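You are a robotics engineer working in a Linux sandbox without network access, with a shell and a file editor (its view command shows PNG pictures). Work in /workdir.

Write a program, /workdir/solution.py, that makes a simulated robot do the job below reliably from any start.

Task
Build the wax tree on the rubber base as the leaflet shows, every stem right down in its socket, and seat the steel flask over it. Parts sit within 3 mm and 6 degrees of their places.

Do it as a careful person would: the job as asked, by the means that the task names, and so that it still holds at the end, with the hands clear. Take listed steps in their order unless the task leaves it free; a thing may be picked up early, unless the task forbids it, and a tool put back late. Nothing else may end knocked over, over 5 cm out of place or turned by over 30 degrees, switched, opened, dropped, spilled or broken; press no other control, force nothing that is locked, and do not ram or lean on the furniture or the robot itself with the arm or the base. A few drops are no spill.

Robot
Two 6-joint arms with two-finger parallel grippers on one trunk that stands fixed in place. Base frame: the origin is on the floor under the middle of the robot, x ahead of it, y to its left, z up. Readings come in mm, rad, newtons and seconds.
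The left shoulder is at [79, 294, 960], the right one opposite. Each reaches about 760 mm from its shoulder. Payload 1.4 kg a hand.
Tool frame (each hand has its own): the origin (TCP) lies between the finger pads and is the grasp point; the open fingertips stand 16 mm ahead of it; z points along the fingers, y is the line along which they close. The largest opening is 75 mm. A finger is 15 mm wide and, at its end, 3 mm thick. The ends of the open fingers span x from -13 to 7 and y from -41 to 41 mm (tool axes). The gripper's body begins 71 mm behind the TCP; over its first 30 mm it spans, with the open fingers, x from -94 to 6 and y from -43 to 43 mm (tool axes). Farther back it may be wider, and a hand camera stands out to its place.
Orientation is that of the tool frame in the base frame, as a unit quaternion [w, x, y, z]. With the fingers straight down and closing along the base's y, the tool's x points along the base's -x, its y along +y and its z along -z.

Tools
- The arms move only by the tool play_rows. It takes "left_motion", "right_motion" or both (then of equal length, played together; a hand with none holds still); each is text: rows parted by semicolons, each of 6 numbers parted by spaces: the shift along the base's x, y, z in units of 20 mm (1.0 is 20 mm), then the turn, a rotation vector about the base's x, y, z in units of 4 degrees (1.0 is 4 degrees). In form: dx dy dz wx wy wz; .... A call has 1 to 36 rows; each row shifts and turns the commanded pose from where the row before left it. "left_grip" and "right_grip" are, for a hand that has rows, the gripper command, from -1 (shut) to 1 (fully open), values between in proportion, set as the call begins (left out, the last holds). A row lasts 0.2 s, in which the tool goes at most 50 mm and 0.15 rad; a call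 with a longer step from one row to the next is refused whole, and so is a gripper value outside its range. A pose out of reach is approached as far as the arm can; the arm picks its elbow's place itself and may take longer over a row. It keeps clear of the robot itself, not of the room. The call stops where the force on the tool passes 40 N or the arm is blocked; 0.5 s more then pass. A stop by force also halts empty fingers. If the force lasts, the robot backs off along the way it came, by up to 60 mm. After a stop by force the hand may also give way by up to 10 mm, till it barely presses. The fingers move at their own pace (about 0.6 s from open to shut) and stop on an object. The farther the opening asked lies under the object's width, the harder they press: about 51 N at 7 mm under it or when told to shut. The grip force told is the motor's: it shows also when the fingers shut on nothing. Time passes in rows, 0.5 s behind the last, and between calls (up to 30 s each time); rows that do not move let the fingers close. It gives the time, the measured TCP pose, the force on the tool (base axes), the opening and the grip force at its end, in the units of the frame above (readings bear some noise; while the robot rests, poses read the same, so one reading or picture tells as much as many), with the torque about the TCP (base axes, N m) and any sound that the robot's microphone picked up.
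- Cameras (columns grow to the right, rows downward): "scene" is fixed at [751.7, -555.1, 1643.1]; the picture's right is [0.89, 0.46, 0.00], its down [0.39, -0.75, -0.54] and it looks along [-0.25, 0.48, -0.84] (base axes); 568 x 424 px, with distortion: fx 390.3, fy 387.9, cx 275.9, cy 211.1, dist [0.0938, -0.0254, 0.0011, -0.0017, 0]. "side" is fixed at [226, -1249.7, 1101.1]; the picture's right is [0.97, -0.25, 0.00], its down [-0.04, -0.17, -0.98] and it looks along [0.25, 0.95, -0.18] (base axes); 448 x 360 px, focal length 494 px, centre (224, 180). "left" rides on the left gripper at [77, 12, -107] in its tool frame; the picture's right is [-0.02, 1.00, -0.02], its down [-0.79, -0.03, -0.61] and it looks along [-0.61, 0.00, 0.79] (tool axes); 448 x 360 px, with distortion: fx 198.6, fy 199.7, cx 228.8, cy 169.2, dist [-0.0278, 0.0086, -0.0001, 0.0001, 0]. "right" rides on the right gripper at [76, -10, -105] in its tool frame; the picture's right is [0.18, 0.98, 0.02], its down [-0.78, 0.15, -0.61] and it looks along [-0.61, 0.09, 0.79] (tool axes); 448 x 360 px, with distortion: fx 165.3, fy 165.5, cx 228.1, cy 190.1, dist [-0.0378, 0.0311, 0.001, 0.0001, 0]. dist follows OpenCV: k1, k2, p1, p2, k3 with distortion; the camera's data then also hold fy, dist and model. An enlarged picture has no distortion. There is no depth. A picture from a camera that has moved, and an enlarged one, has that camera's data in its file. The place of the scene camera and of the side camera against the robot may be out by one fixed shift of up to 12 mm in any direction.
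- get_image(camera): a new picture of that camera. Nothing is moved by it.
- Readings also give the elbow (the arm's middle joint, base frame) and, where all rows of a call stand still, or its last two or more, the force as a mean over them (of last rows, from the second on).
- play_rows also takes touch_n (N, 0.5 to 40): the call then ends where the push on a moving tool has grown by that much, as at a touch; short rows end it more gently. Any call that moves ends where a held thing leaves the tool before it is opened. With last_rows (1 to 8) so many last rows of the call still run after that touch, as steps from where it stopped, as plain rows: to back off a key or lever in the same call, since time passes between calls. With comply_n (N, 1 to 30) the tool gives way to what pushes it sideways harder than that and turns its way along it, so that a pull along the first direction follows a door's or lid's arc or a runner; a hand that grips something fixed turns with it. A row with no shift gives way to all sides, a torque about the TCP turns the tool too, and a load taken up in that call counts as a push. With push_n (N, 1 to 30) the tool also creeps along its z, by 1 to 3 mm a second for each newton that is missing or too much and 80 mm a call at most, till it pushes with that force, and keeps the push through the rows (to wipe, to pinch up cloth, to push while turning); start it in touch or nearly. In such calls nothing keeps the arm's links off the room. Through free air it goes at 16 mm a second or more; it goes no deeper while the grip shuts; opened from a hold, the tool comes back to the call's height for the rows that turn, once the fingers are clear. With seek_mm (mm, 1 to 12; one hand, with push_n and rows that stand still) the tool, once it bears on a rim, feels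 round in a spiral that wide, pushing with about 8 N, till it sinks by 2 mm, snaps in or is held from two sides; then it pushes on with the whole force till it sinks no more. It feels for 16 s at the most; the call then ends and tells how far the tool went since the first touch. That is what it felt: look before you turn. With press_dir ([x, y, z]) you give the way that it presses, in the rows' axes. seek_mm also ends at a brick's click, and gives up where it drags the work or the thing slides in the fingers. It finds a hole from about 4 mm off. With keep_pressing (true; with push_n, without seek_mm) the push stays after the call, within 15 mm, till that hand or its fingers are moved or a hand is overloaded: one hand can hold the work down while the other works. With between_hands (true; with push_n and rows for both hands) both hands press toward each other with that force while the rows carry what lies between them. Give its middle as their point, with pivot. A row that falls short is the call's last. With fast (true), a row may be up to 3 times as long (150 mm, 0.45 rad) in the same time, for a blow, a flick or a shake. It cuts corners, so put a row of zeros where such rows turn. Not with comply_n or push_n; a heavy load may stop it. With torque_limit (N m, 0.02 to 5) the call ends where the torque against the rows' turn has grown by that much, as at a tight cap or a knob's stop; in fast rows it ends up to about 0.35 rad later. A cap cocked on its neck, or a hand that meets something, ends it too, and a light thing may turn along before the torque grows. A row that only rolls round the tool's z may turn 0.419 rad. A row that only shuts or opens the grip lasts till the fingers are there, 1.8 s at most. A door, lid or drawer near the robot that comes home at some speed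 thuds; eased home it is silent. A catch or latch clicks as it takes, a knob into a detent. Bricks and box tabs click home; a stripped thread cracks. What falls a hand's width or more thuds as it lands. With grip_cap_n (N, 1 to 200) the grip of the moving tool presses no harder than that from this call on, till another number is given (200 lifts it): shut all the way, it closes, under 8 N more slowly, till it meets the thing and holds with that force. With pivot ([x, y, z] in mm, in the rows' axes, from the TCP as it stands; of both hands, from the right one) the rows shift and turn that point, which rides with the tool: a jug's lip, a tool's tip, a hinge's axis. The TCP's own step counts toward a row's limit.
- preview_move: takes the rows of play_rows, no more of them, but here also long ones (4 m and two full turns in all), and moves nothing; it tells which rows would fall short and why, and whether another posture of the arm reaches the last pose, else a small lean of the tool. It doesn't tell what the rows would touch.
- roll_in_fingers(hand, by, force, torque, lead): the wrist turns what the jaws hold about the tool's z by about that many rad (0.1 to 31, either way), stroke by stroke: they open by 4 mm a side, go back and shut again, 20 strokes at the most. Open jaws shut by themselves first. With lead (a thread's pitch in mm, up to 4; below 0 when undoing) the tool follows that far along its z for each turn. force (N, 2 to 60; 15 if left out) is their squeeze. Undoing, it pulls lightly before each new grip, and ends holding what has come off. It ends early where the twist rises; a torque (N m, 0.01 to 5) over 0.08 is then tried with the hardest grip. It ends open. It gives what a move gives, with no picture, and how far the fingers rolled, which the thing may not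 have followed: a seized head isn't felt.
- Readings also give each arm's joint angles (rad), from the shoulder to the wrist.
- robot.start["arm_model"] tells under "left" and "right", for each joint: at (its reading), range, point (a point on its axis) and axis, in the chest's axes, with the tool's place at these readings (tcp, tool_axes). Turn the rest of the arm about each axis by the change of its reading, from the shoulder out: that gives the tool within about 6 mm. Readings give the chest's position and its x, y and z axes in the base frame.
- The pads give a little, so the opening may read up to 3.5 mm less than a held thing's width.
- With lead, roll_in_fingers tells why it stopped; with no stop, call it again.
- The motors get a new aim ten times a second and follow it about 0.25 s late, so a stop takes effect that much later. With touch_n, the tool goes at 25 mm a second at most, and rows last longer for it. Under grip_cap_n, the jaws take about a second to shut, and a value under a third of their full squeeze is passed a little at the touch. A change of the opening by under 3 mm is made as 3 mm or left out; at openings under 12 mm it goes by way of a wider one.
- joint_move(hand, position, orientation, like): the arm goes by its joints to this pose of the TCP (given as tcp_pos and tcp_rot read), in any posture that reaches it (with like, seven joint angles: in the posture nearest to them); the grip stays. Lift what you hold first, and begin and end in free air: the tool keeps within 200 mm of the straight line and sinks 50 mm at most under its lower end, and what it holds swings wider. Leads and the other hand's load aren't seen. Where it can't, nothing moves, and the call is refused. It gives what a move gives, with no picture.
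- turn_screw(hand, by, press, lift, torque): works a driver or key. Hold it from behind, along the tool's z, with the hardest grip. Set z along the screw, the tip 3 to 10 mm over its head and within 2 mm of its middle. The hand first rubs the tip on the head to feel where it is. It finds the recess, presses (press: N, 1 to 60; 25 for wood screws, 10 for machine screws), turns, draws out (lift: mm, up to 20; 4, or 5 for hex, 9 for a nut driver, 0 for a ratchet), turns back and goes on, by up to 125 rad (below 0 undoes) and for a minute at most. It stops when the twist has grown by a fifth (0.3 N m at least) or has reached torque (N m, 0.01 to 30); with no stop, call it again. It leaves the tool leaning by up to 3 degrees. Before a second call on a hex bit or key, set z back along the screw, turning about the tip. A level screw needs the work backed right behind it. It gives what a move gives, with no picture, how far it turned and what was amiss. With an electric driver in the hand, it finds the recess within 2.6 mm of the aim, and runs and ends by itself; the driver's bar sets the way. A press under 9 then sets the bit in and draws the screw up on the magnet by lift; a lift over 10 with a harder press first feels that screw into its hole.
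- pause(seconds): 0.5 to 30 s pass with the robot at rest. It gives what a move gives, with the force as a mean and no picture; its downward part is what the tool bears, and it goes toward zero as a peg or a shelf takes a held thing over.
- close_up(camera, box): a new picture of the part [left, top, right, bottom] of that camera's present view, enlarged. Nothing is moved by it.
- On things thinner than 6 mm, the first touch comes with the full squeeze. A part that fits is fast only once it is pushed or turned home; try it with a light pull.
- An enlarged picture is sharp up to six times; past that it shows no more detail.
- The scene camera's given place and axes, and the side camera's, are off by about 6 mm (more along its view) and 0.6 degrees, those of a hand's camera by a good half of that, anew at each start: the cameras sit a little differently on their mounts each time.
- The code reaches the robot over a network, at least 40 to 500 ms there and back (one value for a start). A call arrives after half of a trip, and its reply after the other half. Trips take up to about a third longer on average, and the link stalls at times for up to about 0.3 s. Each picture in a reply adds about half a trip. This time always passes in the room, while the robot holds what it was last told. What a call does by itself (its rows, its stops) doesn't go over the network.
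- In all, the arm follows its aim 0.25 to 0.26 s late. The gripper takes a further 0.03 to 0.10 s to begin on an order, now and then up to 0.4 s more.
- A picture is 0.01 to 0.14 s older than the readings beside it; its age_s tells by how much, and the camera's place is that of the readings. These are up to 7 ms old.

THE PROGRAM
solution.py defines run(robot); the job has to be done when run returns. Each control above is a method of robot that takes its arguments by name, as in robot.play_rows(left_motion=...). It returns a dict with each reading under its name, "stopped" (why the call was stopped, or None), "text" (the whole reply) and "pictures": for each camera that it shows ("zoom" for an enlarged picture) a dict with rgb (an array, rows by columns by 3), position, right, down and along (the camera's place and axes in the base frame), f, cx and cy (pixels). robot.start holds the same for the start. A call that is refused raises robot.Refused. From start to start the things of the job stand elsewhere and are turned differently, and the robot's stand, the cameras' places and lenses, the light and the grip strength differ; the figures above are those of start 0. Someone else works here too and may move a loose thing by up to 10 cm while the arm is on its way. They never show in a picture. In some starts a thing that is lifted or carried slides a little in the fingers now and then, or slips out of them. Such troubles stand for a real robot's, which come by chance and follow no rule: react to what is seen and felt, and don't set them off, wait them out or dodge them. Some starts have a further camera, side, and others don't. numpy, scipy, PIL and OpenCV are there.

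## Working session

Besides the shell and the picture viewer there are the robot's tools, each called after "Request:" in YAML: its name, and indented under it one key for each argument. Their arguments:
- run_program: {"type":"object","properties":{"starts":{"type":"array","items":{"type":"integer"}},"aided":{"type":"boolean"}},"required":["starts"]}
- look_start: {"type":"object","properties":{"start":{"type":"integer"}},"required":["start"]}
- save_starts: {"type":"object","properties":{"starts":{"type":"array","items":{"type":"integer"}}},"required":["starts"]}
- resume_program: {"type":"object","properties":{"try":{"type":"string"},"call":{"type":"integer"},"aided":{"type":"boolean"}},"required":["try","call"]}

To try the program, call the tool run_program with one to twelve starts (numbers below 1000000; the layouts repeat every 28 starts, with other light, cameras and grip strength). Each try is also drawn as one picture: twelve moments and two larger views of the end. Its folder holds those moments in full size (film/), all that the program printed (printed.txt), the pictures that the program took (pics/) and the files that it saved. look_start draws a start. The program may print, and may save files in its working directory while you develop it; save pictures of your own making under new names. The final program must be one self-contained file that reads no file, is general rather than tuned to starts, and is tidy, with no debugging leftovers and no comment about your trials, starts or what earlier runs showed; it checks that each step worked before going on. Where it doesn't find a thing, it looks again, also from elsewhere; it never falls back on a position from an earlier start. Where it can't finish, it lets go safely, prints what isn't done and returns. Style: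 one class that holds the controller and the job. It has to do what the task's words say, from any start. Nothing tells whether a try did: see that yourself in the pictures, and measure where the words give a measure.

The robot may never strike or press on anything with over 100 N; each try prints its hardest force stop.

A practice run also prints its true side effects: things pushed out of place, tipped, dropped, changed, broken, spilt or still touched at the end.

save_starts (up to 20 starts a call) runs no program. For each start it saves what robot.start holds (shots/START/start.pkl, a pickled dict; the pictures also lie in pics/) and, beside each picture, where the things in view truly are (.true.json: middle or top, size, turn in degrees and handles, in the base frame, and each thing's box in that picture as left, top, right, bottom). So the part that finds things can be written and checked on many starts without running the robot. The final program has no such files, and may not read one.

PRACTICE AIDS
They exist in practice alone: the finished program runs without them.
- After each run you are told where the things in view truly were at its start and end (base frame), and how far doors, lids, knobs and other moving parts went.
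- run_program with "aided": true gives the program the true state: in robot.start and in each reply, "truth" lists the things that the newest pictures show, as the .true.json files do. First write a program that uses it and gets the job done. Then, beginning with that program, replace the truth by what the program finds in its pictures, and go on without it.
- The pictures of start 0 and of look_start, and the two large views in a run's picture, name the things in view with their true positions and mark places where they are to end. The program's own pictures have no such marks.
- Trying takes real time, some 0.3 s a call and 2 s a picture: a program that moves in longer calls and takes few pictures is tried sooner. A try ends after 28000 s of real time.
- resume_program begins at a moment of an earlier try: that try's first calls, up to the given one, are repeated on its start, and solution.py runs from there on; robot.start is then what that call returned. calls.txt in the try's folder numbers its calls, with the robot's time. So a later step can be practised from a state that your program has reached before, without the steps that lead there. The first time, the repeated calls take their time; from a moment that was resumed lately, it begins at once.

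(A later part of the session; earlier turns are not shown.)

```bash
cd /workdir && cat src/g_move.py src/h_hand.py
```

```text
    # ------------------------------------------------------------ keeping clear

    def obstacles(self, *but):
        """Points on all that stands on the bench, part by part."""
        return [self.surface(thing) for thing in self.known(*but, *[arm.load for arm in self.arms])] + [apply(item.T, studs(item.shape, 10)) for item in self.holders]

    def headroom(self, points, tallest):
        """Height of points over the bench, or over what may stand on it, taken to be at most so tall."""
        return points[..., 2] - self.bench.T[2, 3] - np.minimum(self.clutter[cells(points)], tallest)

    def clearance(self, body, obstacles, rival=None):
        """For each posture of an arm: its distance from what is known, and how deep it dips into what is not."""
        hand = hand_studs(body)
        room = np.minimum((self.headroom(hand, RACK_HEIGHT) + GRAZE).min(1), (self.headroom(body.balls, RACK_HEIGHT) - body.radii).min(1) - 3)
        room = np.minimum(room, trunk_distance(body))
        if rival:
            room = np.minimum(room, arms_distance(body, rival))
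            obstacles = obstacles + list(hand_studs(rival))
        for points in obstacles:
            middle = points.mean(0)
            near = hand_distance(body, [middle])[:, 0] < np.linalg.norm(points - middle, axis=1).max() + np.where(room > 0, 30, -np.inf)
            room[near] = np.minimum(room[near], hand_distance(body, points, near).min(1))
        if obstacles:
            room = np.minimum(room, arm_distance(body, np.vstack(obstacles)) - 5)
        dip = np.maximum(-self.headroom(hand[:, GRAZE == 0], np.inf).min(1), (body.radii - self.headroom(body.balls, np.inf)).max(1))
        return room, np.maximum(dip, 0)

    def route(self, arm, q, rival=None):
        """A clear path to a posture, or None."""
        obstacles, best = self.obstacles(), (np.inf, None)
        nearest = KDTree(np.vstack(obstacles + (list(hand_studs(rival)) if rival else []) + [np.zeros(3)]))
        for height, drawn_in in itertools.product((0, 70, 120, 180, 250, 330), (0, 90, 250)):
            if drawn_in and best[0] < 25:
                continue
            ends = [arm.goal, q]
            path = eased_path(arm, [ends[0], *[raised(arm, end, self.bench.T[2, 3] + height, drawn_in) for end in ends], ends[1]], TRAVEL_PACE)
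            body = bulk(arm, path, 0, arm.width)
            room, dip = self.clearance(body, obstacles, rival)
            low = apply(body.T @ arm.load.T, arm.load.kind.studs) if arm.load else apply(body.T, [16 * Z])
            if arm.load:
                room = np.minimum(room, np.minimum(nearest.query(low, distance_upper_bound=40)[0] - 4, self.headroom(low, RACK_HEIGHT)).min(1))
            dip = np.maximum(dip, -self.headroom(low, np.inf).min(1))
            cost = 0.1 * len(path) + np.sum(np.maximum(1 - room / 28, 0) ** 2) * 8 + dip.sum() / 40
            if room.min() > min(8, room[0] - 1.5, room[-1] - 1.5) and cost < best[0]:
                best = cost, path
        return best[1]

    # ------------------------------------------------------------ moving

    def play(self, arm, aims, **options):
        """Sends postures as rows. The robot rounds each row, so the sum of what was sent is kept."""
        rows = []
        for T in tool_at(arm, np.array(aims)):
            distance, angle = gap(arm.sent, T)
            for left in range(int(max(distance / 48, angle / 0.145)) + 1, 0, -1):
                step, spin = np.round((T[:3, 3] - arm.sent[:3, 3]) / left, 1), np.round(rotvec(T @ inverse(arm.sent)) / left, 3)
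                arm.sent = pose((turn(spin) @ arm.sent)[:3, :3], arm.sent[:3, 3] + step)
                rows.append(" ".join(f"{value:.6f}" for value in np.r_[step / 20, spin / (4 * DEG)]))
        for first in range(0, len(rows), 36):
            reply = self.robot.play_rows(**{f"{arm.name}_motion": ";".join(rows[first:first + 36])}, **options)
            self.take_readings(reply)
            self.reply = reply  # DEV
            reason = reply["stopped"] or next((value for key, value in reply.items() if "out of reach" in key), None)
            if reason:
                self.start_afresh(arm, reply)
                raise RuntimeError(f"the {arm.name} arm was stopped: {reason}")

    def start_afresh(self, arm, reply):
        """After a stop it is unknown how far the command had got, so it is set to where the arm is."""
        arm.sent = tool_pose(reply, arm.name)
        with contextlib.suppress(self.robot.Refused):
            self.take_readings(self.robot.joint_move(hand=arm.name, position=reply[f"{arm.name}_tcp_pos"], orientation=reply[f"{arm.name}_tcp_rot"],
                                                     like=reply[f"{arm.name}_joint angles"]))
        self.relax(arm)

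    def relax(self, arm):
        """Makes the place where an arm has come to rest its goal, so that it presses on nothing."""
        arm.goal, arm.trim, arm.lead = arm.q, arm.read - arm.q, np.zeros(6)

    def follow(self, arm, postures, **options):
        """Moves through postures, one a row, leading each joint by as much as its friction holds it back."""
        aims = []
        for q in postures:
            arm.lead, arm.goal = np.clip(arm.lead + 4 * (q - arm.goal), -arm.friction, arm.friction), q
            aims.append(q + arm.lead + arm.trim)
        self.play(arm, aims + aims[-1:], **options)

    def slide(self, arm, T, pace=4.0):
        self.follow(arm, straight_path(arm, tool_at(arm, arm.goal), T, pace))

    def set_opening(self, arm, width):
        self.follow(arm, [arm.goal], **{f"{arm.name}_grip": float(np.clip(width / 37.5 - 1, -1, 1))})

    def measure_friction(self, arm):
        """Comes to one posture from both sides: half the difference is what each joint's friction holds back."""
        centre, stops = arm.goal, []
        for side in (1, -1, 1, -1):
            self.follow(arm, [centre + side * share * np.array([0.05, -0.05, 0.06, -0.06, -0.06, 0.06]) for share in (0.5, 1, 1, *np.linspace(1, 0, 8))])
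            stops.append(side * arm.read)
        arm.friction = np.abs(np.mean(stops, axis=0))

    def take_post(self, arm, focus, rival, groups=(), scenery=(), across=None):
        """Moves an empty hand, clear of the other arm, to where its camera has a good view of a point.

        Each group of points should show among the scenery, best when seen along the direction across.
        """
        q, eye = np.vstack([arm.goal, arm.lookouts.q]), np.concatenate([[self.world(arm.camera)], arm.lookouts.eye])
        seen = apply(inverse(eye), focus + 30 * np.vstack([np.eye(3), -np.eye(3)]))
        own = np.vstack([apply(inverse(arm.mount), shape.points)[shape.faces] for shape in (fingers(arm.width), fingers(0), PALM_SHAPE)])
        sees = in_view(arm.camera.lens, seen, 0.03).all(1)
        sees[sees] = (first_hits(own, seen[sees].reshape(-1, 3)).reshape(-1, 6) == 0).all(1)
        sight = eye[:, :3, 3] - focus
        cost = np.abs(np.linalg.norm(sight, axis=1) - 190) / 130 + 12 * ~sees + 0.5 * np.abs(q - arm.goal) @ [1, 1, 0.6, 0.3, 0.3, 0.2]
        cost += 4 * (1 - np.abs(unit(sight) @ (Z if across is None else across)))
        cost[0] -= 1
        shortlist = np.r_[np.argsort(cost)[:250], np.argsort(cost)[250::40]]
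        room, dip = self.clearance(bulk(arm, q[shortlist], 0, 75), self.obstacles(), rival)
        shortlist, cost = shortlist[room > 25], (cost[shortlist] + dip / 5 + 30 / np.maximum(room, 1))[room > 25]
        for points in groups:
            cost += 5 * (1 - visible_share(points, eye[shortlist, :3, 3], scenery))
        for index in shortlist[np.argsort(cost)[:6]]:
            if index == 0:
                return
            path = self.route(arm, q[index], bulk(arm.other, arm.other.q, 0, arm.other.width))
            if path is not None:
                arm.trim = -arm.errors[0]
                return self.follow(arm, path)
        raise RuntimeError(f"the {arm.name} arm finds no way to make room")

    # ------------------------------------------------------------ choosing grips

    def grip_costs(self, arm, T, grips, lift, opening, obstacles, allowed=True):
        """What each grip costs on a part at T: coming or going with open fingers, and holding it lifted."""
        tools = T @ grips.T
        stages = joints(arm, np.array([tools, tools @ shift(-STANDOFF * Z), shift(lift) @ tools]))
        spare = leeway(arm, stages).min(0)
        cost = np.where(allowed & (spare > 0.05), 0.15 / np.maximum(spare, 0.05), np.inf)
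        for q, weight in zip(stages, (8, 5, 3)):
            live = np.isfinite(cost)
            if live.any():
                width = np.broadcast_to(grips.width, len(live))[live]
                room, dip = self.clearance(bulk(arm, q[live], width, width + opening), obstacles)
                cost[live] += np.where(room > 2, weight / np.clip(room, 2, 25), np.inf) + dip / 25
        return cost

    def taking_costs(self, arm, thing):
        grips = thing.kind.grips
        return grips.cost + self.grip_costs(arm, self.world(thing), grips, 30 * Z, OPEN_TO_TAKE, self.obstacles(thing))

    def fitting_costs(self, arm, seat, grips, obstacles):
        T = self.world(seat.parent) @ seat.T
        cost = self.grip_costs(arm, T, grips, (seat.depth + 20) * T[:3, 2], OPEN_TO_LEAVE, obstacles, ~grips.rough)
        tree = [item for item in self.scenery([]) if item.owner and item.owner.fitted and item.owner is not seat.thing]
        if seat.kind in TIERS and np.isfinite(cost).any():
            marks = apply(T, seat.kind.tip + (seat.depth + 3) * Z + np.array([-4 * Y, 4 * Y, 8 * Z - 4 * Y, 8 * Z + 4 * Y]))
            cost += 3 * (1 - visible_share(marks, (T @ grips.T @ arm.mount)[:, :3, 3], tree))
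        return cost

    # ------------------------------------------------------------ taking and letting go

    def travel(self, arm, q):
        path = self.route(arm, q, bulk(arm.other, arm.other.q, 0, arm.other.width))
        if path is None:
            raise RuntimeError(f"no clear way for the {arm.name} arm")
        self.follow(arm, path)

    def arrive(self, arm, poses, focus, watched, across):
        """Takes a hand to the first of the poses that it will work in, and posts the other hand to watch.

        watched lists parts and where they will be.
        """
        postures = joints(arm, np.array(poses))
        path = self.route(arm, postures[0])
        if path is None:
            raise RuntimeError(f"no clear way for the {arm.name} arm")
        scenery = [item for item in self.scenery([]) if np.linalg.norm(item.middle - focus) < 3.5 * item.radius + 20 and (item.owner is not arm.load or not arm.load)]
        scenery += self.arm_scenery(arm, postures[-1], arm.width) + [prop(thing.kind.shape, T) for thing, T in watched if thing is arm.load]
        groups = []
        for thing, T in watched:
            points = apply(T, thing.kind.studs)
            groups.append(points[np.argsort(np.linalg.norm(points - focus, axis=1))[:96:8]])
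        self.take_post(arm.other, focus, bulk(arm, np.vstack([path[::3], postures]), 0, arm.width), groups, scenery, across)
        self.travel(arm, postures[0])

    def observe(self, arm, things):
        """Looks at things with both hands' cameras. Tells whether each showed in at least one of them."""
        return (self.look(arm.camera, things) | self.look(arm.other.camera, things)).all()

    def come_again(self, arm, T, run_up, gain):
        """Backs off and comes to T anew, making up for a share of what the joints missed last time."""
        arm.trim = arm.trim + gain * (arm.goal - arm.q)
        q = joints(arm, T)
        self.follow(arm, [*straight_path(arm, tool_at(arm, arm.goal), tool_at(arm, q + run_up), 4), *np.linspace(q + run_up, q, 8)])
        self.note_arrival(arm, q + run_up)  # DEV

    def dock(self, arm, thing, grip, tolerance):
        """Brings open fingers round a part. Gives how far they are off the grip, between the pads."""
        if not self.observe(arm, [thing]):
            raise RuntimeError(f"the {thing.kind.name} is not where it was")
        run_up = run_up_for(arm, self.world(thing) @ grip, -12 * arm.T[:3, 2])
        for attempt in range(9):
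            self.come_again(arm, self.world(thing) @ grip, run_up, 0.7 if attempt else 1)
            self.unsettle(thing, 0.5)
            if not self.observe(arm, [thing]):
                break
            miss = difference(self.world(thing) @ grip @ shift(10 * Z), arm.T @ shift(10 * Z))
            log(f"  dock [{self.robot.n}]", miss[:3], miss[3:] / DEG)  # DEV
            if np.all(np.abs(miss) < np.r_[tolerance, 0.06, 0.06, 0.06] * (1 + 0.12 * attempt)):
                return miss
        raise RuntimeError(f"the {arm.name} hand does not get round the {thing.kind.name}")

    def grasp(self, arm, thing, index):
        """Shuts a hand that stands off a part on it, with one of the part's grips."""
        grips = thing.kind.grips
        miss = self.dock(arm, thing, grips.T[index], (1.5, 1.8, 1.3))
        self.follow(arm, 4 * [arm.goal], **{f"{arm.name}_grip": -1.0, "grip_cap_n": thing.kind.squeeze})
        log("  closed", arm.width, self.reply[f"{arm.name}_gripper_force"])  # DEV
        if thing.parent is self.bench and thing.rest.holder:
            self.holders.append(self.holder_of(thing))
        self.assume(thing, arm, inverse(nudge(grips.T[index] @ shift(10 * Z), miss * [1, 0, 1, 0, 1, 0]) @ shift(-10 * Z)), spread(0.3, 0))
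        arm.load, thing.fitted = thing, False
        self.unsettle(thing, 3)

    def pick(self, arm, thing, index):
        T = self.world(thing) @ thing.kind.grips.T[index]
        self.set_opening(arm, thing.kind.grips.width[index] + OPEN_TO_TAKE)
        self.arrive(arm, [T @ shift(-STANDOFF * Z), T], apply(T, 10 * Z), [(thing, self.world(thing))], T[:3, 1])
        self.grasp(arm, thing, index)
        self.slide(arm, shift(30 * Z) @ tool_at(arm, arm.goal), 3)
        if not self.observe(arm, [thing]):
            raise RuntimeError(f"the {thing.kind.name} is not in the hand")
        log("  in hand", difference(thing.kind.grips.T[index], inverse(thing.T)) * [1, 1, 1, 57, 57, 57])  # DEV

    def meeting(self, giver, fitting):
        """The best pose for a hand to offer what it holds, and the grip with which the other should take it."""
        taker, grips = giver.other, giver.load.kind.grips
        usable = np.flatnonzero(np.isfinite(fitting))
        tools = giver.load.T @ grips.T[usable]
        room = np.min([hands_distance(giver, tools @ shift(-back * Z), grips.width[usable]) for back in (0, 12)], axis=0)
        cost = np.where(room > 1, fitting[usable] + grips.cost[usable] + 16 / np.clip(room, 1, 10), np.inf)
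        offers = np.tile(np.eye(4), (12000, 1, 1))
        offers[:, :3, :3] = Rotation.random(len(offers), self.random).as_matrix()
        offers[:, :3, 3] = self.random.uniform([280, -130, 80], [480, 130, 260], (len(offers), 3)) + self.bench.T[:3, 3]
        giving = joints(giver, np.array([offers, offers @ shift(-STANDOFF * Z)]))
        live = leeway(giver, giving).min(0) > 0.25
        offers, giving, obstacles, best = offers[live], giving[:, live], self.obstacles(), (np.inf, None, None)
        for k in np.argsort(cost)[:min(6, np.isfinite(cost).sum())]:
            taking = joints(taker, np.array([offers @ tools[k], offers @ tools[k] @ shift(-STANDOFF * Z)]))
            spare = np.minimum(leeway(taker, taking), leeway(giver, giving)).min(0)
            effort = 0.3 / np.maximum(spare, 0.01) + (offers[:, 2, 3] - self.bench.T[2, 3]) / 300 + 0.08 * np.abs(giving[0] - giver.goal).sum(1)
            for n in np.argsort(effort)[:min(15, (spare > 0.1).sum())]:
                bodies = bulk(giver, giving[:, n], 0, giver.width), bulk(taker, taking[:, n], 0, 30)
                rooms, dips = np.hstack([self.clearance(body, obstacles) for body in bodies])
                least = min(rooms.min() - 15, arms_distance(*bodies).min())
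                total = cost[k] + effort[n] + 15 / np.clip(least, 1e-3, 30) + dips.max() / 25
                if least > 3 and total < best[0]:
                    best = total, giving[0, n], usable[k]
                    self.note = room[k], least, offers[n, :3, 3]  # DEV
        return best[1:]

    def hand_over(self, giver, offer, index):
        taker, thing = giver.other, giver.load
        grips = thing.kind.grips
        self.set_opening(taker, grips.width[index] + OPEN_TO_TAKE)
        self.arrive(giver, [tool_at(giver, offer)], apply(tool_at(giver, offer), 10 * Z), [], None)
        self.observe(giver, [thing])
        self.travel(taker, joints(taker, self.world(thing) @ grips.T[index] @ shift(-STANDOFF * Z)))
        self.grasp(taker, thing, index)
        self.release(giver)
        if not self.observe(taker, [thing]):
            raise RuntimeError(f"the {thing.kind.name} is not in the hand")
        log("  in hand", difference(thing.kind.grips.T[index], inverse(thing.T)) * [1, 1, 1, 57, 57, 57])  # DEV

    def release(self, arm):
        """Opens a hand and draws it back."""
        self.relax(arm)
        self.follow(arm, [arm.goal])
        self.set_opening(arm, arm.width + OPEN_TO_LEAVE)
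        arm.load = None
        self.slide(arm, tool_at(arm, arm.goal) @ shift(-STANDOFF * Z), 3)

    # ------------------------------------------------------------ fitting

    def misfit(self, thing, seat):
        """How a part's tip is off its place in a seat."""
        tip = shift(thing.kind.tip)
        return difference(self.world(seat.parent) @ seat.T @ tip, self.world(thing) @ tip)

    def insert(self, arm, seat):
        thing, kind = arm.load, arm.load.kind

        def tool(height):
            return self.world(seat.parent) @ seat.T @ shift(height * Z) @ inverse(thing.T)

        def check(touched, tag):
            self.unsettle(thing, touched)
            self.unsettle(seat.parent, touched)
            if not self.observe(arm, [seat.parent, thing]):
                raise RuntimeError(f"the {kind.name} or the {seat.parent.kind.name} is not where it was")
            miss = self.misfit(thing, seat)
            log(f"  {tag} [{self.robot.n}] tip", miss[:3], "ang", miss[3:] / DEG, "F", self.reply[arm.name + "_ft_force"], arm.width)  # DEV
            return np.hypot(*miss[:2]), miss[2]

        mouth = self.world(seat.parent) @ seat.T @ shift(seat.depth * Z)
        focus = apply(mouth, kind.tip)
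        across = unit(np.cross(mouth[:3, 2], (tool(seat.depth) @ arm.mount)[:3, 3] - focus))
        self.arrive(arm, [tool(seat.depth + 25), tool(0), tool(seat.depth)], focus, [(thing, mouth), (seat.parent, self.world(seat.parent))], across)
        check(0.5, "standoff")
        gain, run_up = 1, run_up_for(arm, tool(seat.depth), 12 * mouth[:3, 2])
        for attempt in range(16):
            self.come_again(arm, tool(seat.depth + 2), run_up, gain)
            aside, height = check(0.2, "hover")
            gain = 0.6
            if aside > kind.catch:
                continue
            self.slide(arm, shift((seat.depth - 5 - height) * mouth[:3, 2]) @ tool_at(arm, arm.goal), 1.8)
            aside, height = check(1, "enter")
            if aside < 1.5 and height < seat.depth - 1.5:
                break
            self.slide(arm, shift(9 * mouth[:3, 2]) @ tool_at(arm, arm.goal), 3)
            gain = 0
        else:
            raise RuntimeError(f"the {kind.name} does not go in")
        while height > 25:
            arm.trim = arm.trim + 0.5 * (arm.goal - arm.q)
            self.slide(arm, tool(height - 20), 3)
            last, height = height, check(1, "down")[1]
            if height > last - 5:
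                break
        for over in (0, 3):
            self.slide(arm, tool(-over), 2.5)
            check(1, f"push{over}")
        self.attach(thing, seat.parent)
        thing.fitted = True
        self.release(arm)
        check(1.5, "released")
        log("  rel", difference(pose(), thing.T) * [1, 1, 1, 57, 57, 57])  # DEV
```

```bash
cd /workdir && cat dev/debug.py dev/x3.py dev/ed.py mk.sh lg.sh dev/film.py dev/crop.py dev/lib.py
```

```text
# ================= DEV harness
import pickle, time, traceback, os
np.set_printoptions(precision=2, suppress=True, linewidth=220)
SAVE = True
LOG = open('log.txt', 'w')
def log(*a): print(*a, file=LOG, flush=True)
def draw(view, fits, k=1):
    im = cv2.resize((255*(view.rgb[..., ::-1]/255)**.75).astype(np.uint8), None, fx=k, fy=k, interpolation=cv2.INTER_CUBIC)
    for f in fits:
        if f is None: continue
        for p, g, o in zip(pixels(view, apply(f.T, f.edge.local)), f.good, f.edge.outline):
            cv2.circle(im, tuple(np.round((p+.5)*k-.5).astype(int).tolist()), 0 if g else 1, ((0, 255, 255) if o else (255, 255, 0)) if g else (255, 0, 255), -1)
    return im
class Tap:
    def __init__(s, robot): s.r = robot; s.start = robot.start; s.Refused = robot.Refused; s.n = 0; s.tape = []; s.wait = 0
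    def __getattr__(s, name):
        def call(**k):
            s.n += 1; t = time.time()
            try: r = getattr(s.r, name)(**k)
            except s.Refused as e:
                s.tape.append((name, k, str(e))); log(f'[{s.n}] refused', name, e); raise
            finally: s.wait += time.time()-t
            s.tape.append((name, k, {a: ({c: {x: y for x, y in p.items() if x != 'rgb'} for c, p in b.items()} if a == 'pictures' else b) for a, b in r.items() if a != 'text'}))
            if r.get('stopped') or 'out of reach' in r['text'] or 'sound' in r['text'] or 'heard' in r['text']: log(f'[{s.n}] !!', [l for l in r['text'].split('\n') if not l.startswith(('left_', 'right_', 'chest', 'clock'))])
            return r
        return call
class Dbg(WaxTreeBuilder):
    def __init__(s, robot):
        s.film = {}; s.meas = []; s.arr = []; s.cases = []; super().__init__(robot)
    def note_arrival(s, arm, start): s.pending = (arm, start)
    def observe(s, arm, things):
        r = super().observe(arm, things)
        if getattr(s, 'pending', None):
            a, st = s.pending; s.pending = None; s.arr.append(dict(n=s.robot.n, arm=a.name, start=st, goal=a.goal, trim=a.trim, lead=a.lead, read=a.read, q=a.q, err=a.errors.copy(), J=a.motion[:, :6]))
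        return r
    def keep(s, view, tag):
        view.fits = getattr(view, 'fits', [])+[s.last_fit]; view.tags = getattr(view, 'tags', [])+[tag]
        s.film[view.n] = (view.camera.name+' '+' '.join(view.tags), cv2.imencode('.jpg', draw(view, view.fits), [1, 88])[1].tobytes())
    def photograph(s, *a, **k):
        v = super().photograph(*a, **k); v.n = s.robot.n; return v
    def track(s, view, thing):
        s.quiet = True; s.tries = 0
        if SAVE:
            g, J = s.relation(thing, view.camera); m = s.middle(thing); eye = s.world(view.camera)
            s.cases.append((view.n, view.camera.name, thing.kind.name, g, J@s.doubt@J.T, eye, m, [(i.shape.points, i.shape.faces, i.T, i.colour, i.middle, i.radius) for i in s.scenery(s.arms) if i.owner is not thing and occluders([i], eye, m, thing.kind.shape.radius+5)]))
        ok = super().track(view, thing); s.quiet = False; s.report(view, thing, thing.kind, ok); return ok
    def measure(s, view, frame, kind, *a, **k):
        ok = super().measure(view, frame, kind, *a, **k)
        if getattr(s, 'quiet', 0): s.tries += 1
        else: s.tries = 1; s.report(view, frame, kind, ok)
        return ok
    def report(s, view, frame, kind, ok):
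        f = s.last_fit; name = getattr(kind, 'name', 'fingers')[:6]
        if ok: s.meas.append((view.n, view.camera.name, name, f.T, f.info, {a.name: a.read for a in s.arms}, frame.parent is s.bench, s.world(frame), getattr(frame, 'name', '')))
        t = f'{name} '+(f'q{f.quality:.2f} n{f.support} m{f.twist@np.linalg.solve(s.last_doubt, f.twist):.0f}' if f else '-')+('*'*(s.tries-1) if ok else ' NO')
        log(f'      [{view.n}] {view.camera.name} {t}', np.r_[f.twist[:3], f.twist[3:]/DEG].round(1) if f else ''); s.keep(view, t)
    def identify(s, view, kind, places):
        ok = super().identify(view, kind, places); f = s.last_fit
        log(f'    [{view.n}] identify', view.camera.name, kind.name, places[0].round(), f and round(f.quality, 2), ok)
        if not hasattr(view, 'fits'): s.keep(view, f'?{kind.name[:6]} {f and round(f.quality, 2)}')
        return ok
def run(robot):
    tap = Tap(robot); t0 = time.time(); b = Dbg(tap)
    try: main(b)
    except Exception: log(traceback.format_exc()); print(traceback.format_exc().strip().split('\n')[-1])
    finally:
        if 'truth' in robot.start:
            for c in ('left', 'right', 'scene'): tap.get_image(camera=c)
        print(f'calls {tap.n} time {time.time()-t0:.0f} wait {tap.wait:.0f}')
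        pickle.dump(b.film, open('film.pkl', 'wb')); pickle.dump(b.cases, open('cases.pkl', 'wb')); pickle.dump(b.arr, open('arr.pkl', 'wb')); pickle.dump(b.meas, open('meas.pkl', 'wb')); pickle.dump((robot.start, tap.tape), open('tape.pkl', 'wb'))
def survey(b):
    for cam in sorted(b.fixed_cameras,key=lambda c:c.name):
        b.get_bearings(cam,3); b.scan(cam)
    for a in b.arms:
        b.look_at_fingers(a.camera,a); b.get_bearings(a.camera,3); b.measure_friction(a); b.set_opening(a,20); b.look_at_fingers(a.camera,a)
        log(a.name,'friction',a.friction*1e3,'err',a.errors[0]*1e3,difference(a.mount,a.camera.T))
    for a in b.arms:
        for d in (unit(np.array([1,1,2.])),unit(np.array([-1,-1,2.]))):
            b.take_post(a,b.middle(b.base),bulk(a.other,a.other.q,0,75),across=d); b.get_bearings(a.camera,4); b.read_hole(a.camera); b.look_at_fingers(a.camera,a.other)
            log(a.name,'err',a.errors[0]*1e3,difference(a.mount,a.camera.T),b.bench.T[2,3])
        b.travel(a,a.home)
    print('bench',b.bench.T[2,3],'missing',[t.kind.name for t in b.things if not t.found],'yaw',rotvec(b.base.T)/DEG)
def carry(b,kind,parent,T,depth):
    best=(np.inf,); g=kind.grips
    seats=[Record(parent=parent,T=T@tw,depth=depth,kind=kind,thing=None) for tw in kind.twins]
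    F={a:np.array([b.fitting_costs(a,s,kind.grips,b.obstacles()) for s in seats]) for a in b.arms}
    for a in b.arms:
        for thing in [t for t in b.known() if t.kind is kind and not t.fitted]:
            d=b.taking_costs(a,thing)+(F[a] if kind is not SIGNET else np.where(abs(g.T[:,1,2])>.75,0,np.inf)[None]+F[a.other].min())
            if d.min()<best[0]: best=(d.min(),thing,a,*np.unravel_index(d.argmin(),d.shape))
    cost,thing,a,s,i=best; log('CARRY',kind.name,a.name,cost,g.width[i],inverse(g.T[i])[:3,1:].T.ravel())
    b.pick(a,thing,i)
    if kind is SIGNET:
        offer,i=b.meeting(a,F[a.other].min(0)); log('MEET',offer,b.note,inverse(g.T[i])[:3,1:].T.ravel())
        b.hand_over(a,offer,i); a=a.other; s=F[a][:,i].argmin()
    b.insert(a,seats[s])
    return thing
def main(b):
    survey(b)
    s=carry(b,SPRUE,b.base,shift(6*Z),16); b.assume(s,b.base,shift(6*Z),spread(.2,.5))
    h=carry(b,HUB,s,shift(16*Z),105); b.assume(h,s,shift(16*Z),spread(.2,.5))
    for k,kind in enumerate((SIGNET,SIGNET,BAND,SOLITAIRE)):
        try: carry(b,kind,h,SOCKETS[k]@shift(-kind.tip-8*Z),8)
        except ValueError: log('no plan',k)
def sub(f,a,b,n=1):
    f=f if '/' in f else __import__('glob').glob(f'/workdir/src/{f}_*.py')[0]
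    s=open(f).read(); assert a in s,(f,a); assert n==0 or s.count(a)==1,('many',a); open(f,'w').write(s.replace(a,b))
def cut(f,a,z,b):
    f=f if '/' in f else __import__('glob').glob(f'/workdir/src/{f}_*.py')[0]
    s=open(f).read(); i=s.index(a); j=s.index(z,i+1) if z else len(s); open(f,'w').write(s[:i]+b+s[j:])
#!/bin/sh
cat src/[a-y]_*.py dev/debug.py dev/$1.py > solution.py && python3 -m py_compile solution.py
#!/bin/sh
# lg.sh RUN [from to] : log without measurement lines (or with, in a call range)
d=$(ls -d runs/*$1 | tail -1)
if [ -z "$2" ]; then grep -v '^    ' $d/log.txt; else awk -v a=$2 -v b=$3 'match($0,/\[[0-9]+\]/){n=substr($0,RSTART+1,RLENGTH-2)+0} n>=a&&n<=b' $d/log.txt; fi | sed 's/  */ /g; s/\[ /[/g; s/\.\([] ]\)/\1/g' | cut -c1-170
import sys,pickle,cv2,numpy as np,glob
sys.path.insert(0,'/workdir/dev')
# film.py RUN cols scale a-b c d-e
d=sorted(glob.glob(f'/workdir/runs/*{sys.argv[1]}'))[-1]; F=pickle.load(open(d+'/film.pkl','rb')); cols=int(sys.argv[2]); k=float(sys.argv[3]); sel=[]
for a in sys.argv[4:]:
    r=[int(x) for x in a.split('-')]; sel+=[n for n in sorted(F) if r[0]<=n<=r[-1]]
W,H=int(448*k),int(360*k); out=np.zeros((H*((len(sel)+cols-1)//cols),W*cols,3),np.uint8)
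for i,n in enumerate(sel):
    im=cv2.imdecode(np.frombuffer(F[n][1],np.uint8),1); s=min(W/im.shape[1],H/im.shape[0]); im=cv2.resize(im,None,fx=s,fy=s,interpolation=cv2.INTER_AREA if s<1 else cv2.INTER_CUBIC)[:H,:W].copy()
    t=f'{n} {F[n][0]}'; m=int(W/7)
    for j in range(0,len(t),m):
        for c,w in(((0,0,0),2),((255,255,255),1)): cv2.putText(im,t[j:j+m],(2,11+12*(j//m)),0,.38,c,w,cv2.LINE_AA)
    out[i//cols*H:i//cols*H+im.shape[0],i%cols*W:i%cols*W+im.shape[1]]=im
cv2.imwrite('/workdir/v/a.png',out); print(d,len(sel))
import sys,glob,cv2,numpy as np
sys.path.insert(0,'/workdir/dev')
from mont import mont
def picmap(d):
    calls=[int(l.split()[0]) for l in open(d+'/calls.txt') if 'close_up' in l]
    return dict(zip(calls,sorted(glob.glob(d+'/pics/*_zoom.png'),key=lambda f:int(f.split('/')[-1].split('_')[0]))))
if __name__=='__main__':
  # crop.py RUN cols gamma n:cx,cy,r ...   (n = call number)
  d=sorted(glob.glob(f'/workdir/runs/*{sys.argv[1]}'))[-1]; ims=[]; L=[]; M=picmap(d)
  for a in sys.argv[4:]:
    n,*b=a.split(':'); im=cv2.imread(M[int(n)])
    if b:
        x,y,r=map(int,b[0].split(',')); im=cv2.getRectSubPix(im,(2*r,2*r),(x,y)); im=cv2.resize(im,(440,440),interpolation=cv2.INTER_CUBIC)
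    ims.append((255*(im/255)**float(sys.argv[3])).astype(np.uint8)); L.append(n)
  mont(ims,int(sys.argv[2]),'/workdir/v/a.png',1,L)
import sys,pickle,time,os; sys.path.insert(0,'/workdir/dev')
from mont import mont
for f in('a_geom','b_kinds','c_vision','d_arm'): exec(compile(open(f'/workdir/src/{f}.py').read(),f,'exec'))
np.set_printoptions(precision=2,suppress=True,linewidth=200)
def mkview(p):
    return Record(image=cv2.GaussianBlur(p['rgb'].astype(np.float32),(0,0),.7),rgb=p['rgb'],f=p['f'],centre=np.array([p['cx'],p['cy']])-.5,size=np.array(p['rgb'].shape[1::-1]),tints={},fields={},T=camera_pose(p))
def draw(view,fits,k=2,crop=True):
    im=cv2.resize((255*(view.rgb[...,::-1]/255)**.75).astype(np.uint8),None,fx=k,fy=k,interpolation=cv2.INTER_CUBIC); U=[]
    for f in fits:
        if f is None: continue
        uv=pixels(view,apply(f.T,f.edge.local)); U.append(uv)
        for p,g,o in zip(uv,f.good,f.edge.outline): cv2.circle(im,tuple(np.round((p+.5)*k-.5).astype(int).tolist()),1,((0,255,255) if o else (255,255,0)) if g else (255,0,255),-1)
    if crop and U:
        U=np.vstack(U)*k; c=(U.min(0)+U.max(0))/2; r=(U.max(0)-U.min(0)).max()/2+12
        im=cv2.resize(cv2.getRectSubPix(im,(int(2*r),)*2,tuple(map(float,c))),(300,300),interpolation=cv2.INTER_AREA)
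    return im
```

```bash
cd /workdir && ./lg.sh 021_start8 | tail -70; echo ------; ./lg.sh 021_start13 | tail -60
```

```text
left friction [3.92 9.91 11.24 9.46 8.71 5.44] err [-25.77 5.75 -3.07 -26.95 8.53 -12.62] [-3.02 -3.75 -2.53 -0.01 -0 -0 ]
right friction [4.29 10.83 12.89 7.46 7.86 4.78] err [1.94 23.92 -3.17 28.58 -24.85 -16.41] [0.62 -5.59 1.19 -0 0 -0 ]
 hole 0.5352206835650721 -43.049053667034855
left err [-25.04 4.83 11.08 -38.7 27.02 1.07] [-3.16 -3.49 -2.53 -0 -0 -0 ] 736.8887336628013
 hole 0.5189355246011096 0.26760311517171953
left err [-20.22 9.2 8.47 -35.71 19.28 13.28] [-3.2 -3.3 -2.19 -0 -0 -0 ] 738.1870625382924
 hole 0.5239805395636037 -0.025385697167941115
right err [-17.07 9.62 1.82 33.33 -24.41 -28.68] [0.93 -5.4 1.48 -0 0 -0 ] 739.3520734517219
 hole 0.5302877802582991 0.13073916813352995
right err [-14.27 21.56 -14.55 34.82 -38.68 -23.39] [0.82 -5.09 1.68 -0 0 -0 ] 740.3996709671151
CARRY sprue right 1.6461011607663718 9.9 [0.94 0 -0.34 -0.34 -0 -0.94 21.94 0 68.78]
 dock [104] [4.09 1.02 0.14] [0.08 0.25 0.42]
 dock [107] [1.15 -0.32 1.03] [-0.03 0.23 0.87]
 closed 9.3 31.8
 in hand [3.27 -0.01 0.67 0.29 2.08 1.23]
 standoff [115] tip [-2.59 2.31 42.82] ang [1.28 0.42 0.01] F [0.7, -0.3, 1.0] 9.3
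 hover [118] tip [0.79 1.2 14.17] ang [0.18 0.2 0.13] F [-0.8, 0.4, 0.3] 9.3
 hover [121] tip [-2.09 -0.22 14.58] ang [0.01 0.5 -0.03] F [0.5, 0.1, 0.5] 9.3
 hover [124] tip [0.01 0.78 18.54] ang [0.07 0.12 0 ] F [-0.6, 0.3, 0.7] 9.3
 enter [127] tip [0.65 0.23 13.53] ang [0.16 0.17 0.04] F [0.2, 1.0, 4.5] 9.3
 push0 [130] tip [0.31 0.03 12.69] ang [-0.03 0.03 0.43] F [-0.5, 0.1, 10.9] 9.3
 push3 [133] tip [0.17 -0.04 12.35] ang [-0.08 0.09 0.45] F [-1.5, -0.8, 9.4] 9.3
 released [138] tip [0.07 -0.01 12.28] ang [-0.31 0.44 0.59] F [-0.6, -0.6, -0.7] 22.3
 rel [0.01 0.07 18.28 -0.58 0.1 90.12]
CARRY hub left 4.077713632559244 16.1 [0.64 0 -0.77 -0.77 -0 -0.64 22.45 0 27 ]
 dock [146] [0.3 2.25 2.16] [-0.27 0.18 -0.5 ]
 dock [149] [-0.22 -1.39 -1.26] [-2.77 0.09 -2.41]
 closed 15.7 9.5
 in hand [0.04 0.16 -0.95 -0.31 0.29 0.11]
 standoff [157] tip [-5.02 0.54 127.82] ang [0.45 -0.38 -0.41] F [0.8, -1.2, 1.1] 15.7
 hover [160] tip [-1.42 2.81 105.78] ang [0.34 0.32 -0.21] F [0.2, -0.2, -0.5] 15.7
 hover [163] tip [-1.74 0.94 105.92] ang [-0.05 0.03 0.02] F [0.2, -0.5, 1.2] 15.7
 hover [166] tip [0.89 -0.3 105.62] ang [-0.04 0.07 -0.03] F [-0.9, 0.3, -0.1] 15.7
 enter [169] tip [0.32 0.18 99.86] ang [-0.03 -0.89 0.07] F [0.2, -1.8, 0.5] 15.7
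 down [172] tip [0.29 -0.12 79.19] ang [-0.11 -0.19 0.24] F [1.1, -1.1, 0.6] 15.7
 down [175] tip [0.33 0.15 60.38] ang [0 -1.42 -0 ] F [0.2, -0.2, 0.3] 15.7
 down [178] tip [-0.03 -0.06 39.93] ang [0.08 0.11 0.15] F [-0.5, -0.9, 1.6] 15.7
 down [181] tip [-0.39 0.51 19.97] ang [-0.34 0.99 0.41] F [-0.2, -0.1, 1.5] 15.7
 push0 [184] tip [0.56 1.32 -0.1 ] ang [0.19 0.12 0.6 ] F [0.5, 0.5, 1.4] 15.7
 push3 [187] tip [0.24 1.82 -0.27] ang [-0.27 0.62 0.87] F [0.0, 1.2, 3.7] 15.7
 released [192] tip [0.19 -0.13 -0.77] ang [-0.16 0.38 0.18] F [1.2, -1.9, -0.6] 28.7
 rel [0.13 0.19 15.23 -0.42 0.17 89.71]
no plan 0
no plan 1
CARRY wide band left 2.31948193311707 7.9 [-0 1 -0 -0.17 0 -0.98 0 0 11 ]
 dock [199] [1.94 0.36 -1.3 ] [0.04 0.28 -0.08]
 dock [202] [0.38 -0.19 -0.5 ] [-0.18 0.24 0.45]
 closed 7.8 35.1
 in hand [1.27 0.45 1.54 0.33 0.6 0.92]
 standoff [209] tip [1.95 0.27 30.02] ang [0.97 -0.57 -0.48] F [0.9, -0.7, 1.7] 7.8
 hover [212] tip [2.9 -2.47 9.76] ang [-0.69 -0.09 0.28] F [-2.1, 2.8, 0.2] 7.8
 hover [215] tip [0.05 -0 10.37] ang [-0.2 0.06 -0.62] F [-0.7, 0.8, 0.3] 7.8
 enter [218] tip [-0.09 0.26 4.67] ang [-0.38 -0 -0.94] F [-1.9, 2.3, 1.1] 7.8
 push0 [221] tip [-0.47 0.24 4.1 ] ang [-0.28 2.38 -0.28] F [-2.9, 3.0, 2.8] 7.8
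 push3 [224] tip [-0.79 0.16 4.47] ang [0.02 1.13 -1.69] F [-2.0, 1.9, 5.4] 7.8
Traceback (most recent call last):
 File "solution.py", line 1434, in run
 File "solution.py", line 1473, in main
 File "solution.py", line 1466, in carry
 File "solution.py", line 1367, in insert
 File "solution.py", line 1330, in check
RuntimeError: the wide band or the hub is not where it was

------
 enter [137] tip [0.32 0.25 14.47] ang [-0.79 0 0.16] F [-0.6, 0.1, 2.1] 9.2
 push0 [140] tip [0.33 0.42 13.23] ang [-0.12 -0.03 -0.04] F [-3.3, -3.9, 11.7] 9.2
 push3 [143] tip [-0 -0.03 -0.98] ang [-0.2 0.53 0.18] F [-0.2, -0.1, 4.7] 9.2
 released [148] tip [0.05 0.09 -1.16] ang [0.07 0.36 0.38] F [-0.2, 1.1, -1.4] 22.3
 rel [0.05 0.09 4.84 0.07 0.36 0.38]
CARRY hub left 4.4812849948719276 16.1 [0.64 0 -0.77 -0.77 -0 -0.64 22.45 0 27 ]
 dock [157] [0.43 1.93 0.64] [-0.7 -0.34 -0.36]
 dock [160] [-1.59 0.97 -0.31] [0.54 0.16 0.56]
 closed 15.7 10.1
 in hand [-0.87 -0.08 0.11 0.23 -0.47 0.15]
 standoff [168] tip [0.2 1.34 129.88] ang [-1.33 0.38 -0.98] F [0.5, 0.9, 0.3] 15.7
 hover [171] tip [-1.11 -1.09 106.03] ang [-0.15 0.6 -0.29] F [0.2, 0.1, 0.8] 15.7
 hover [174] tip [0.32 -0.65 107.41] ang [-0.07 -0.14 0.07] F [0.1, -0.6, 1.3] 15.7
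 enter [177] tip [-0.1 0.11 99.51] ang [-0.56 -0.54 0.35] F [0.4, -0.2, 1.4] 15.7
 down [180] tip [-0.13 -0.14 79.45] ang [-0.25 0.08 0.12] F [-1.2, 0.2, 0.0] 15.7
 down [183] tip [0.22 -0.08 60.87] ang [-0.86 -0.49 0.48] F [1.4, -1.3, -0.5] 15.8
 down [186] tip [-0.17 0.19 40.73] ang [0.01 0.55 0.33] F [-1.3, 0.7, 0.5] 15.8
 down [189] tip [-0.13 -0.11 20.58] ang [0.06 -0.13 0.29] F [0.5, 0.0, 0.5] 15.8
 push0 [192] tip [-0.07 0.89 0.28] ang [1.17 -0.14 -0.23] F [0.1, 0.4, 1.8] 15.8
 push3 [195] tip [-0.03 0.69 -0.13] ang [0.26 -0.34 0.19] F [0.8, 0.7, 1.8] 15.8
 released [200] tip [-0.1 0.7 0.06] ang [0.05 -0.31 -0.4 ] F [2.0, -1.9, -0.8] 28.8
 rel [0.7 0.1 16.06 -0.2 -0.28 -89.94]
no plan 0
no plan 1
CARRY wide band left 6.246711604563073 7.9 [-0 1 -0 -0.64 0 -0.77 -0 0 11 ]
 dock [208] [-5.29 -2.24 -0.2 ] [0.7 -0.85 0.12]
 dock [211] [0.73 -0.35 -0.59] [-0.15 0.15 -0.04]
 closed 7.8 19.8
 in hand [0.58 0.35 -0.84 1.51 -4 0.97]
 standoff [220] tip [1.06 -2.45 33.11] ang [0.58 -0.77 -1.78] F [-1.4, 2.1, 0.5] 7.8
 hover [223] tip [3.2 1.31 8.39] ang [2.76 -3.16 -3.11] F [1.7, -3.8, 0.2] 7.8
 hover [226] tip [1.07 -0.26 11.05] ang [-0.23 0.61 -0.36] F [1.1, -2.6, 0.4] 7.8
 hover [229] tip [1.18 -0.81 8.32] ang [0.01 -0.68 -0.84] F [1.3, -3.7, 1.1] 7.8
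 hover [232] tip [0.43 0.39 8.46] ang [-0.62 -0.46 0.87] F [1.6, -4.4, 0.2] 7.8
 enter [235] tip [0.94 1.27 3.43] ang [-1.79 -0.05 2.17] F [1.1, -3.3, -0.8] 7.8
 hover [239] tip [-0.81 -1.12 8.52] ang [2.42 -0.54 -2.88] F [1.4, -3.7, -0.9] 7.8
 hover [242] tip [-0.88 -0.26 8.29] ang [-0.21 0.63 0.26] F [2.1, -3.6, 0.7] 7.8
 enter [245] tip [0.35 0.84 3.77] ang [-2.2 0.68 3.34] F [1.9, -3.7, -0.5] 7.8
 push0 [248] tip [0.39 1.05 0.47] ang [0.22 -0.79 0.48] F [1.5, -4.3, 0.4] 7.8
 push3 [251] tip [0.03 1.16 1.06] ang [1.58 0.99 -1.93] F [-2.4, 3.8, -0.4] 7.8
 released [256] tip [0.49 1.19 0.6 ] ang [1.69 3.69 -0.94] F [-0.1, 0.2, -1.2] 20.9
 rel [-26.22 -0.47 25.96 -58.86 2.06 167.63]
CARRY solitaire left 6.308488421576306 6.7 [0 -1 -0 -0.64 -0 -0.77 0 0 11 ]
 dock [264] [-4.08 0.46 0.88] [0.04 -0.59 -0.19]
 dock [267] [-0.39 0.12 0.44] [0.19 -1.96 0.05]
 closed 5.5 21.6
 in hand [-0.52 0.2 0.26 1.11 -4.13 1.94]
 standoff [275] tip [-0.15 -4.05 28.08] ang [0.05 1.29 0.12] F [-2.1, 2.7, 0.8] 5.5
 hover [278] tip [-0.33 0.18 10.09] ang [0.01 0.04 -0.13] F [4.2, -3.8, -0.8] 5.5
 enter [281] tip [0 -0.02 6.27] ang [-0.72 1.75 -1.31] F [2.8, -2.4, 0.2] 5.5
 push0 [284] tip [1.41 3.31 8.96] ang [2.49 0.52 2.45] F [-1.9, 2.3, 0.2] 5.5
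 push3 [287] tip [0.64 4.2 9.35] ang [1.73 0.96 0.65] F [2.3, -0.4, 0.8] 5.5
Traceback (most recent call last):
 File "solution.py", line 1434, in run
 File "solution.py", line 1473, in main
 File "solution.py", line 1466, in carry
 File "solution.py", line 1367, in insert
 File "solution.py", line 1330, in check
RuntimeError: the solitaire or the hub is not where it was
```

View /workdir/start0/pics/000_scene.png

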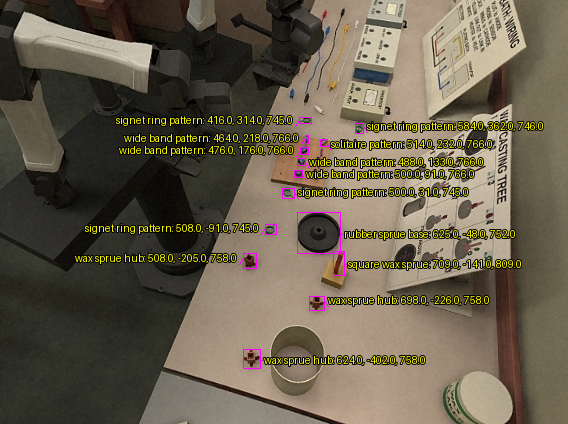

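```bash
cd /workdir && ./lg.sh 021_start8 124 160 | cut -c1-120; python3 dev/film.py 021_start8 4 0.75 126-127 132-133 137-138 156-157 217-218 223-229; python3 - <<'E'
import pickle,glob
for r in ('021_start8','021_start13'):
    st,t=pickle.load(open(glob.glob(f'/workdir/runs/*{r}')[0]+'/tape.pkl','rb'))
    for x in t[-1][2]['truth']:
        if 'sprue' in x['name'] : print(r,x)
E
```

```text
 [124] left base q0.88 n610 m0 [0 -0.1 -0.2 -0 -0 0 ]
 [124] left sprue q0.79 n131 m2 [0 0.2 0.6 0.1 -0 0.1]
 hover [124] tip [0.01 0.78 18.54] ang [0.07 0.12 0 ] F [-0.6, 0.3, 0.7] 9.3
 [126] right base q0.88 n653 m0 [-0.2 0.3 0.5 0.1 0 -0.1]
 [126] right sprue q0.94 n119 m0 [0.1 0.5 -0.3 0.5 -0 -0.2]
 [127] left base q0.87 n597 m0 [-0 -0.1 -0.2 -0 -0 0.1]
 [127] left sprue q0.90 n120 m0 [0.1 -0.4 0.1 -0.4 -0 0.1]
 enter [127] tip [0.65 0.23 13.53] ang [0.16 0.17 0.04] F [0.2, 1.0, 4.5] 9.3
 [129] right base q0.88 n653 m0 [-0.3 -0.1 -0.5 0 0.1 -0 ]
 [129] right sprue q0.93 n119 m0 [-0 0.3 -0.2 0.2 0.1 -0.1]
 [130] left base q0.88 n613 m0 [0 -0.2 -0.2 -0 -0 0.1]
 [130] left sprue q0.88 n123 m0 [0.1 -0 0.1 -0.2 0 0.1]
 push0 [130] tip [0.31 0.03 12.69] ang [-0.03 0.03 0.43] F [-0.5, 0.1, 10.9] 9.3
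 [132] right base q0.89 n663 m0 [-0 -0.2 -0.2 -0 0 0 ]
 [132] right sprue q0.94 n121 m0 [0 0.8 0 0.6 -0 -0.2]
 [133] left base q0.88 n613 m0 [-0 -0.1 -0.1 -0 0 -0.1]
 [133] left sprue q0.89 n123 m0 [0.1 -0.7 0.1 -0.6 -0 0.1]
 push3 [133] tip [0.17 -0.04 12.35] ang [-0.08 0.09 0.45] F [-1.5, -0.8, 9.4] 9.3
 [137] right base q0.97 n709 m2 [-0.8 1.2 2 0.1 -0.2 -0.4]
 [137] right sprue q0.76 n142 m1 [-0.1 0 0 0.1 0.4 0.6]
 [138] left base q0.88 n598 m0 [0.6 -0.4 -0.1 0 0 0.1]
 [138] left sprue q0.93 n210 m0 [0 0 0 -0.3 -0 -0.3]
 released [138] tip [0.07 -0.01 12.28] ang [-0.31 0.44 0.59] F [-0.6, -0.6, -0.7] 22.3
 rel [0.01 0.07 18.28 -0.58 0.1 90.12]
CARRY hub left 4.077713632559244 16.1 [0.64 0 -0.77 -0.77 -0 -0.64 22.45 0 27 ]
 [142] left hub q0.86 n442 m3 [-3.7 -1.5 3.1 -0.7 -0 -0.3]
 [143] right hub q0.96 n473 m4 [-1.1 -0.3 -1.3 0.9 -0 -0.7]
 [145] left hub q0.85 n417 m2 [-2.3 -0.6 0.9 -0.1 -0.1 -0.9]
 [146] right hub q0.94 n343 m1 [-0.4 -0.3 0.3 0.1 -0.1 0.2]
 dock [146] [0.3 2.25 2.16] [-0.27 0.18 -0.5 ]
 [148] left hub q0.87 n392 m15 [1.3 0.1 -0.3 0 -0.1 -3.8]
 [149] right hub q0.93 n383 m18 [1.6 0.2 0.2 0.1 -0 -0.6]
 dock [149] [-0.22 -1.39 -1.26] [-2.77 0.09 -2.41]
 closed 15.7 9.5
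 [152] left hub q0.81 n378 m0 [-0.4 -0.1 0.5 -0.2 0.3 -0.1]
 [153] right hub q0.96 n352 m1 [0.9 1.2 -1.3 0.2 -0.3 -0.2]
 in hand [0.04 0.16 -0.95 -0.31 0.29 0.11]
 [156] left sprue q0.85 n122 m3 [0.6 4.8 0 -0 0 0.3]
 [156] left hub q0.85 n177 m0 [-0 -0.3 -0.2 0.1 -0 0 ]
 [157] right sprue q0.91 n162 m0 [1.1 1.2 1.8 0.2 -0.3 0.1]
 [157] right hub q0.82 n154 m2 [0.8 -1.8 -1 0.1 0 0.1]
 standoff [157] tip [-5.02 0.54 127.82] ang [0.45 -0.38 -0.41] F [0.8, -1.2, 1.1] 15.7
 [159] left sprue q0.88 n193 m2 [0.9 4 -0.4 0.4 0 0.1]
 [159] left hub q0.82 n175 m0 [-0 -0.3 -0.1 0.1 -0.1 0 ]
 [160] right sprue q0.92 n164 m0 [-0.1 -0.4 0.2 -0 -0 -0 ]
 [160] right hub q0.75 n174 m0 [0.2 0.3 0.1 0 -0.1 0 ]
 hover [160] tip [-1.42 2.81 105.78] ang [0.34 0.32 -0.21] F [0.2, -0.2, -0.5] 15.7
/workdir/runs/021_start8 14
021_start8 {'name': 'rubber sprue base', 'centre': [403.0, -114.0, 753.0], 'size': [112.0, 112.0, 22.0], 'yaw': -24.0, 'tilt': 0, 'foot_top_z': [742.0, 764.0]}
021_start8 {'name': 'square wax sprue', 'centre': [403.0, -114.0, 809.0], 'size': [10.0, 10.0, 121.0], 'yaw': 156.0, 'tilt': 0, 'foot_top_z': [748.0, 869.0]}
021_start8 {'name': 'wax sprue hub', 'centre': [496.0, -392.0, 759.0], 'size': [36.0, 36.0, 34.0], 'yaw': -97.0, 'tilt': 0, 'foot_top_z': [742.0, 776.0]}
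021_start8 {'name': 'wax sprue hub', 'centre': [286.0, -228.0, 759.0], 'size': [36.0, 36.0, 34.0], 'yaw': -90.0, 'tilt': 0, 'foot_top_z': [742.0, 776.0]}
021_start8 {'name': 'wax sprue hub', 'centre': [403.0, -114.0, 781.0], 'size': [36.0, 36.0, 34.0], 'yaw': 66.0, 'tilt': 0, 'foot_top_z': [764.0, 798.0]}
021_start13 {'name': 'rubber sprue base', 'centre': [335.0, -91.0, 753.0], 'size': [112.0, 112.0, 22.0], 'yaw': -17.0, 'tilt': 0, 'foot_top_z': [742.0, 764.0]}
021_start13 {'name': 'square wax sprue', 'centre': [335.0, -91.0, 808.0], 'size': [10.0, 10.0, 121.0], 'yaw': -108.0, 'tilt': 0, 'foot_top_z': [748.0, 869.0]}
021_start13 {'name': 'wax sprue hub', 'centre': [319.0, -245.0, 759.0], 'size': [36.0, 36.0, 34.0], 'yaw': -127.0, 'tilt': 0, 'foot_top_z': [742.0, 776.0]}
021_start13 {'name': 'wax sprue hub', 'centre': [335.0, -91.0, 781.0], 'size': [36.0, 36.0, 34.0], 'yaw': 71.0, 'tilt': 0, 'foot_top_z': [764.0, 798.0]}
021_start13 {'name': 'wax sprue hub', 'centre': [243.0, -239.0, 759.0], 'size': [36.0, 36.0, 34.0], 'yaw': -107.0, 'tilt': 0, 'foot_top_z': [742.0, 776.0]}
```

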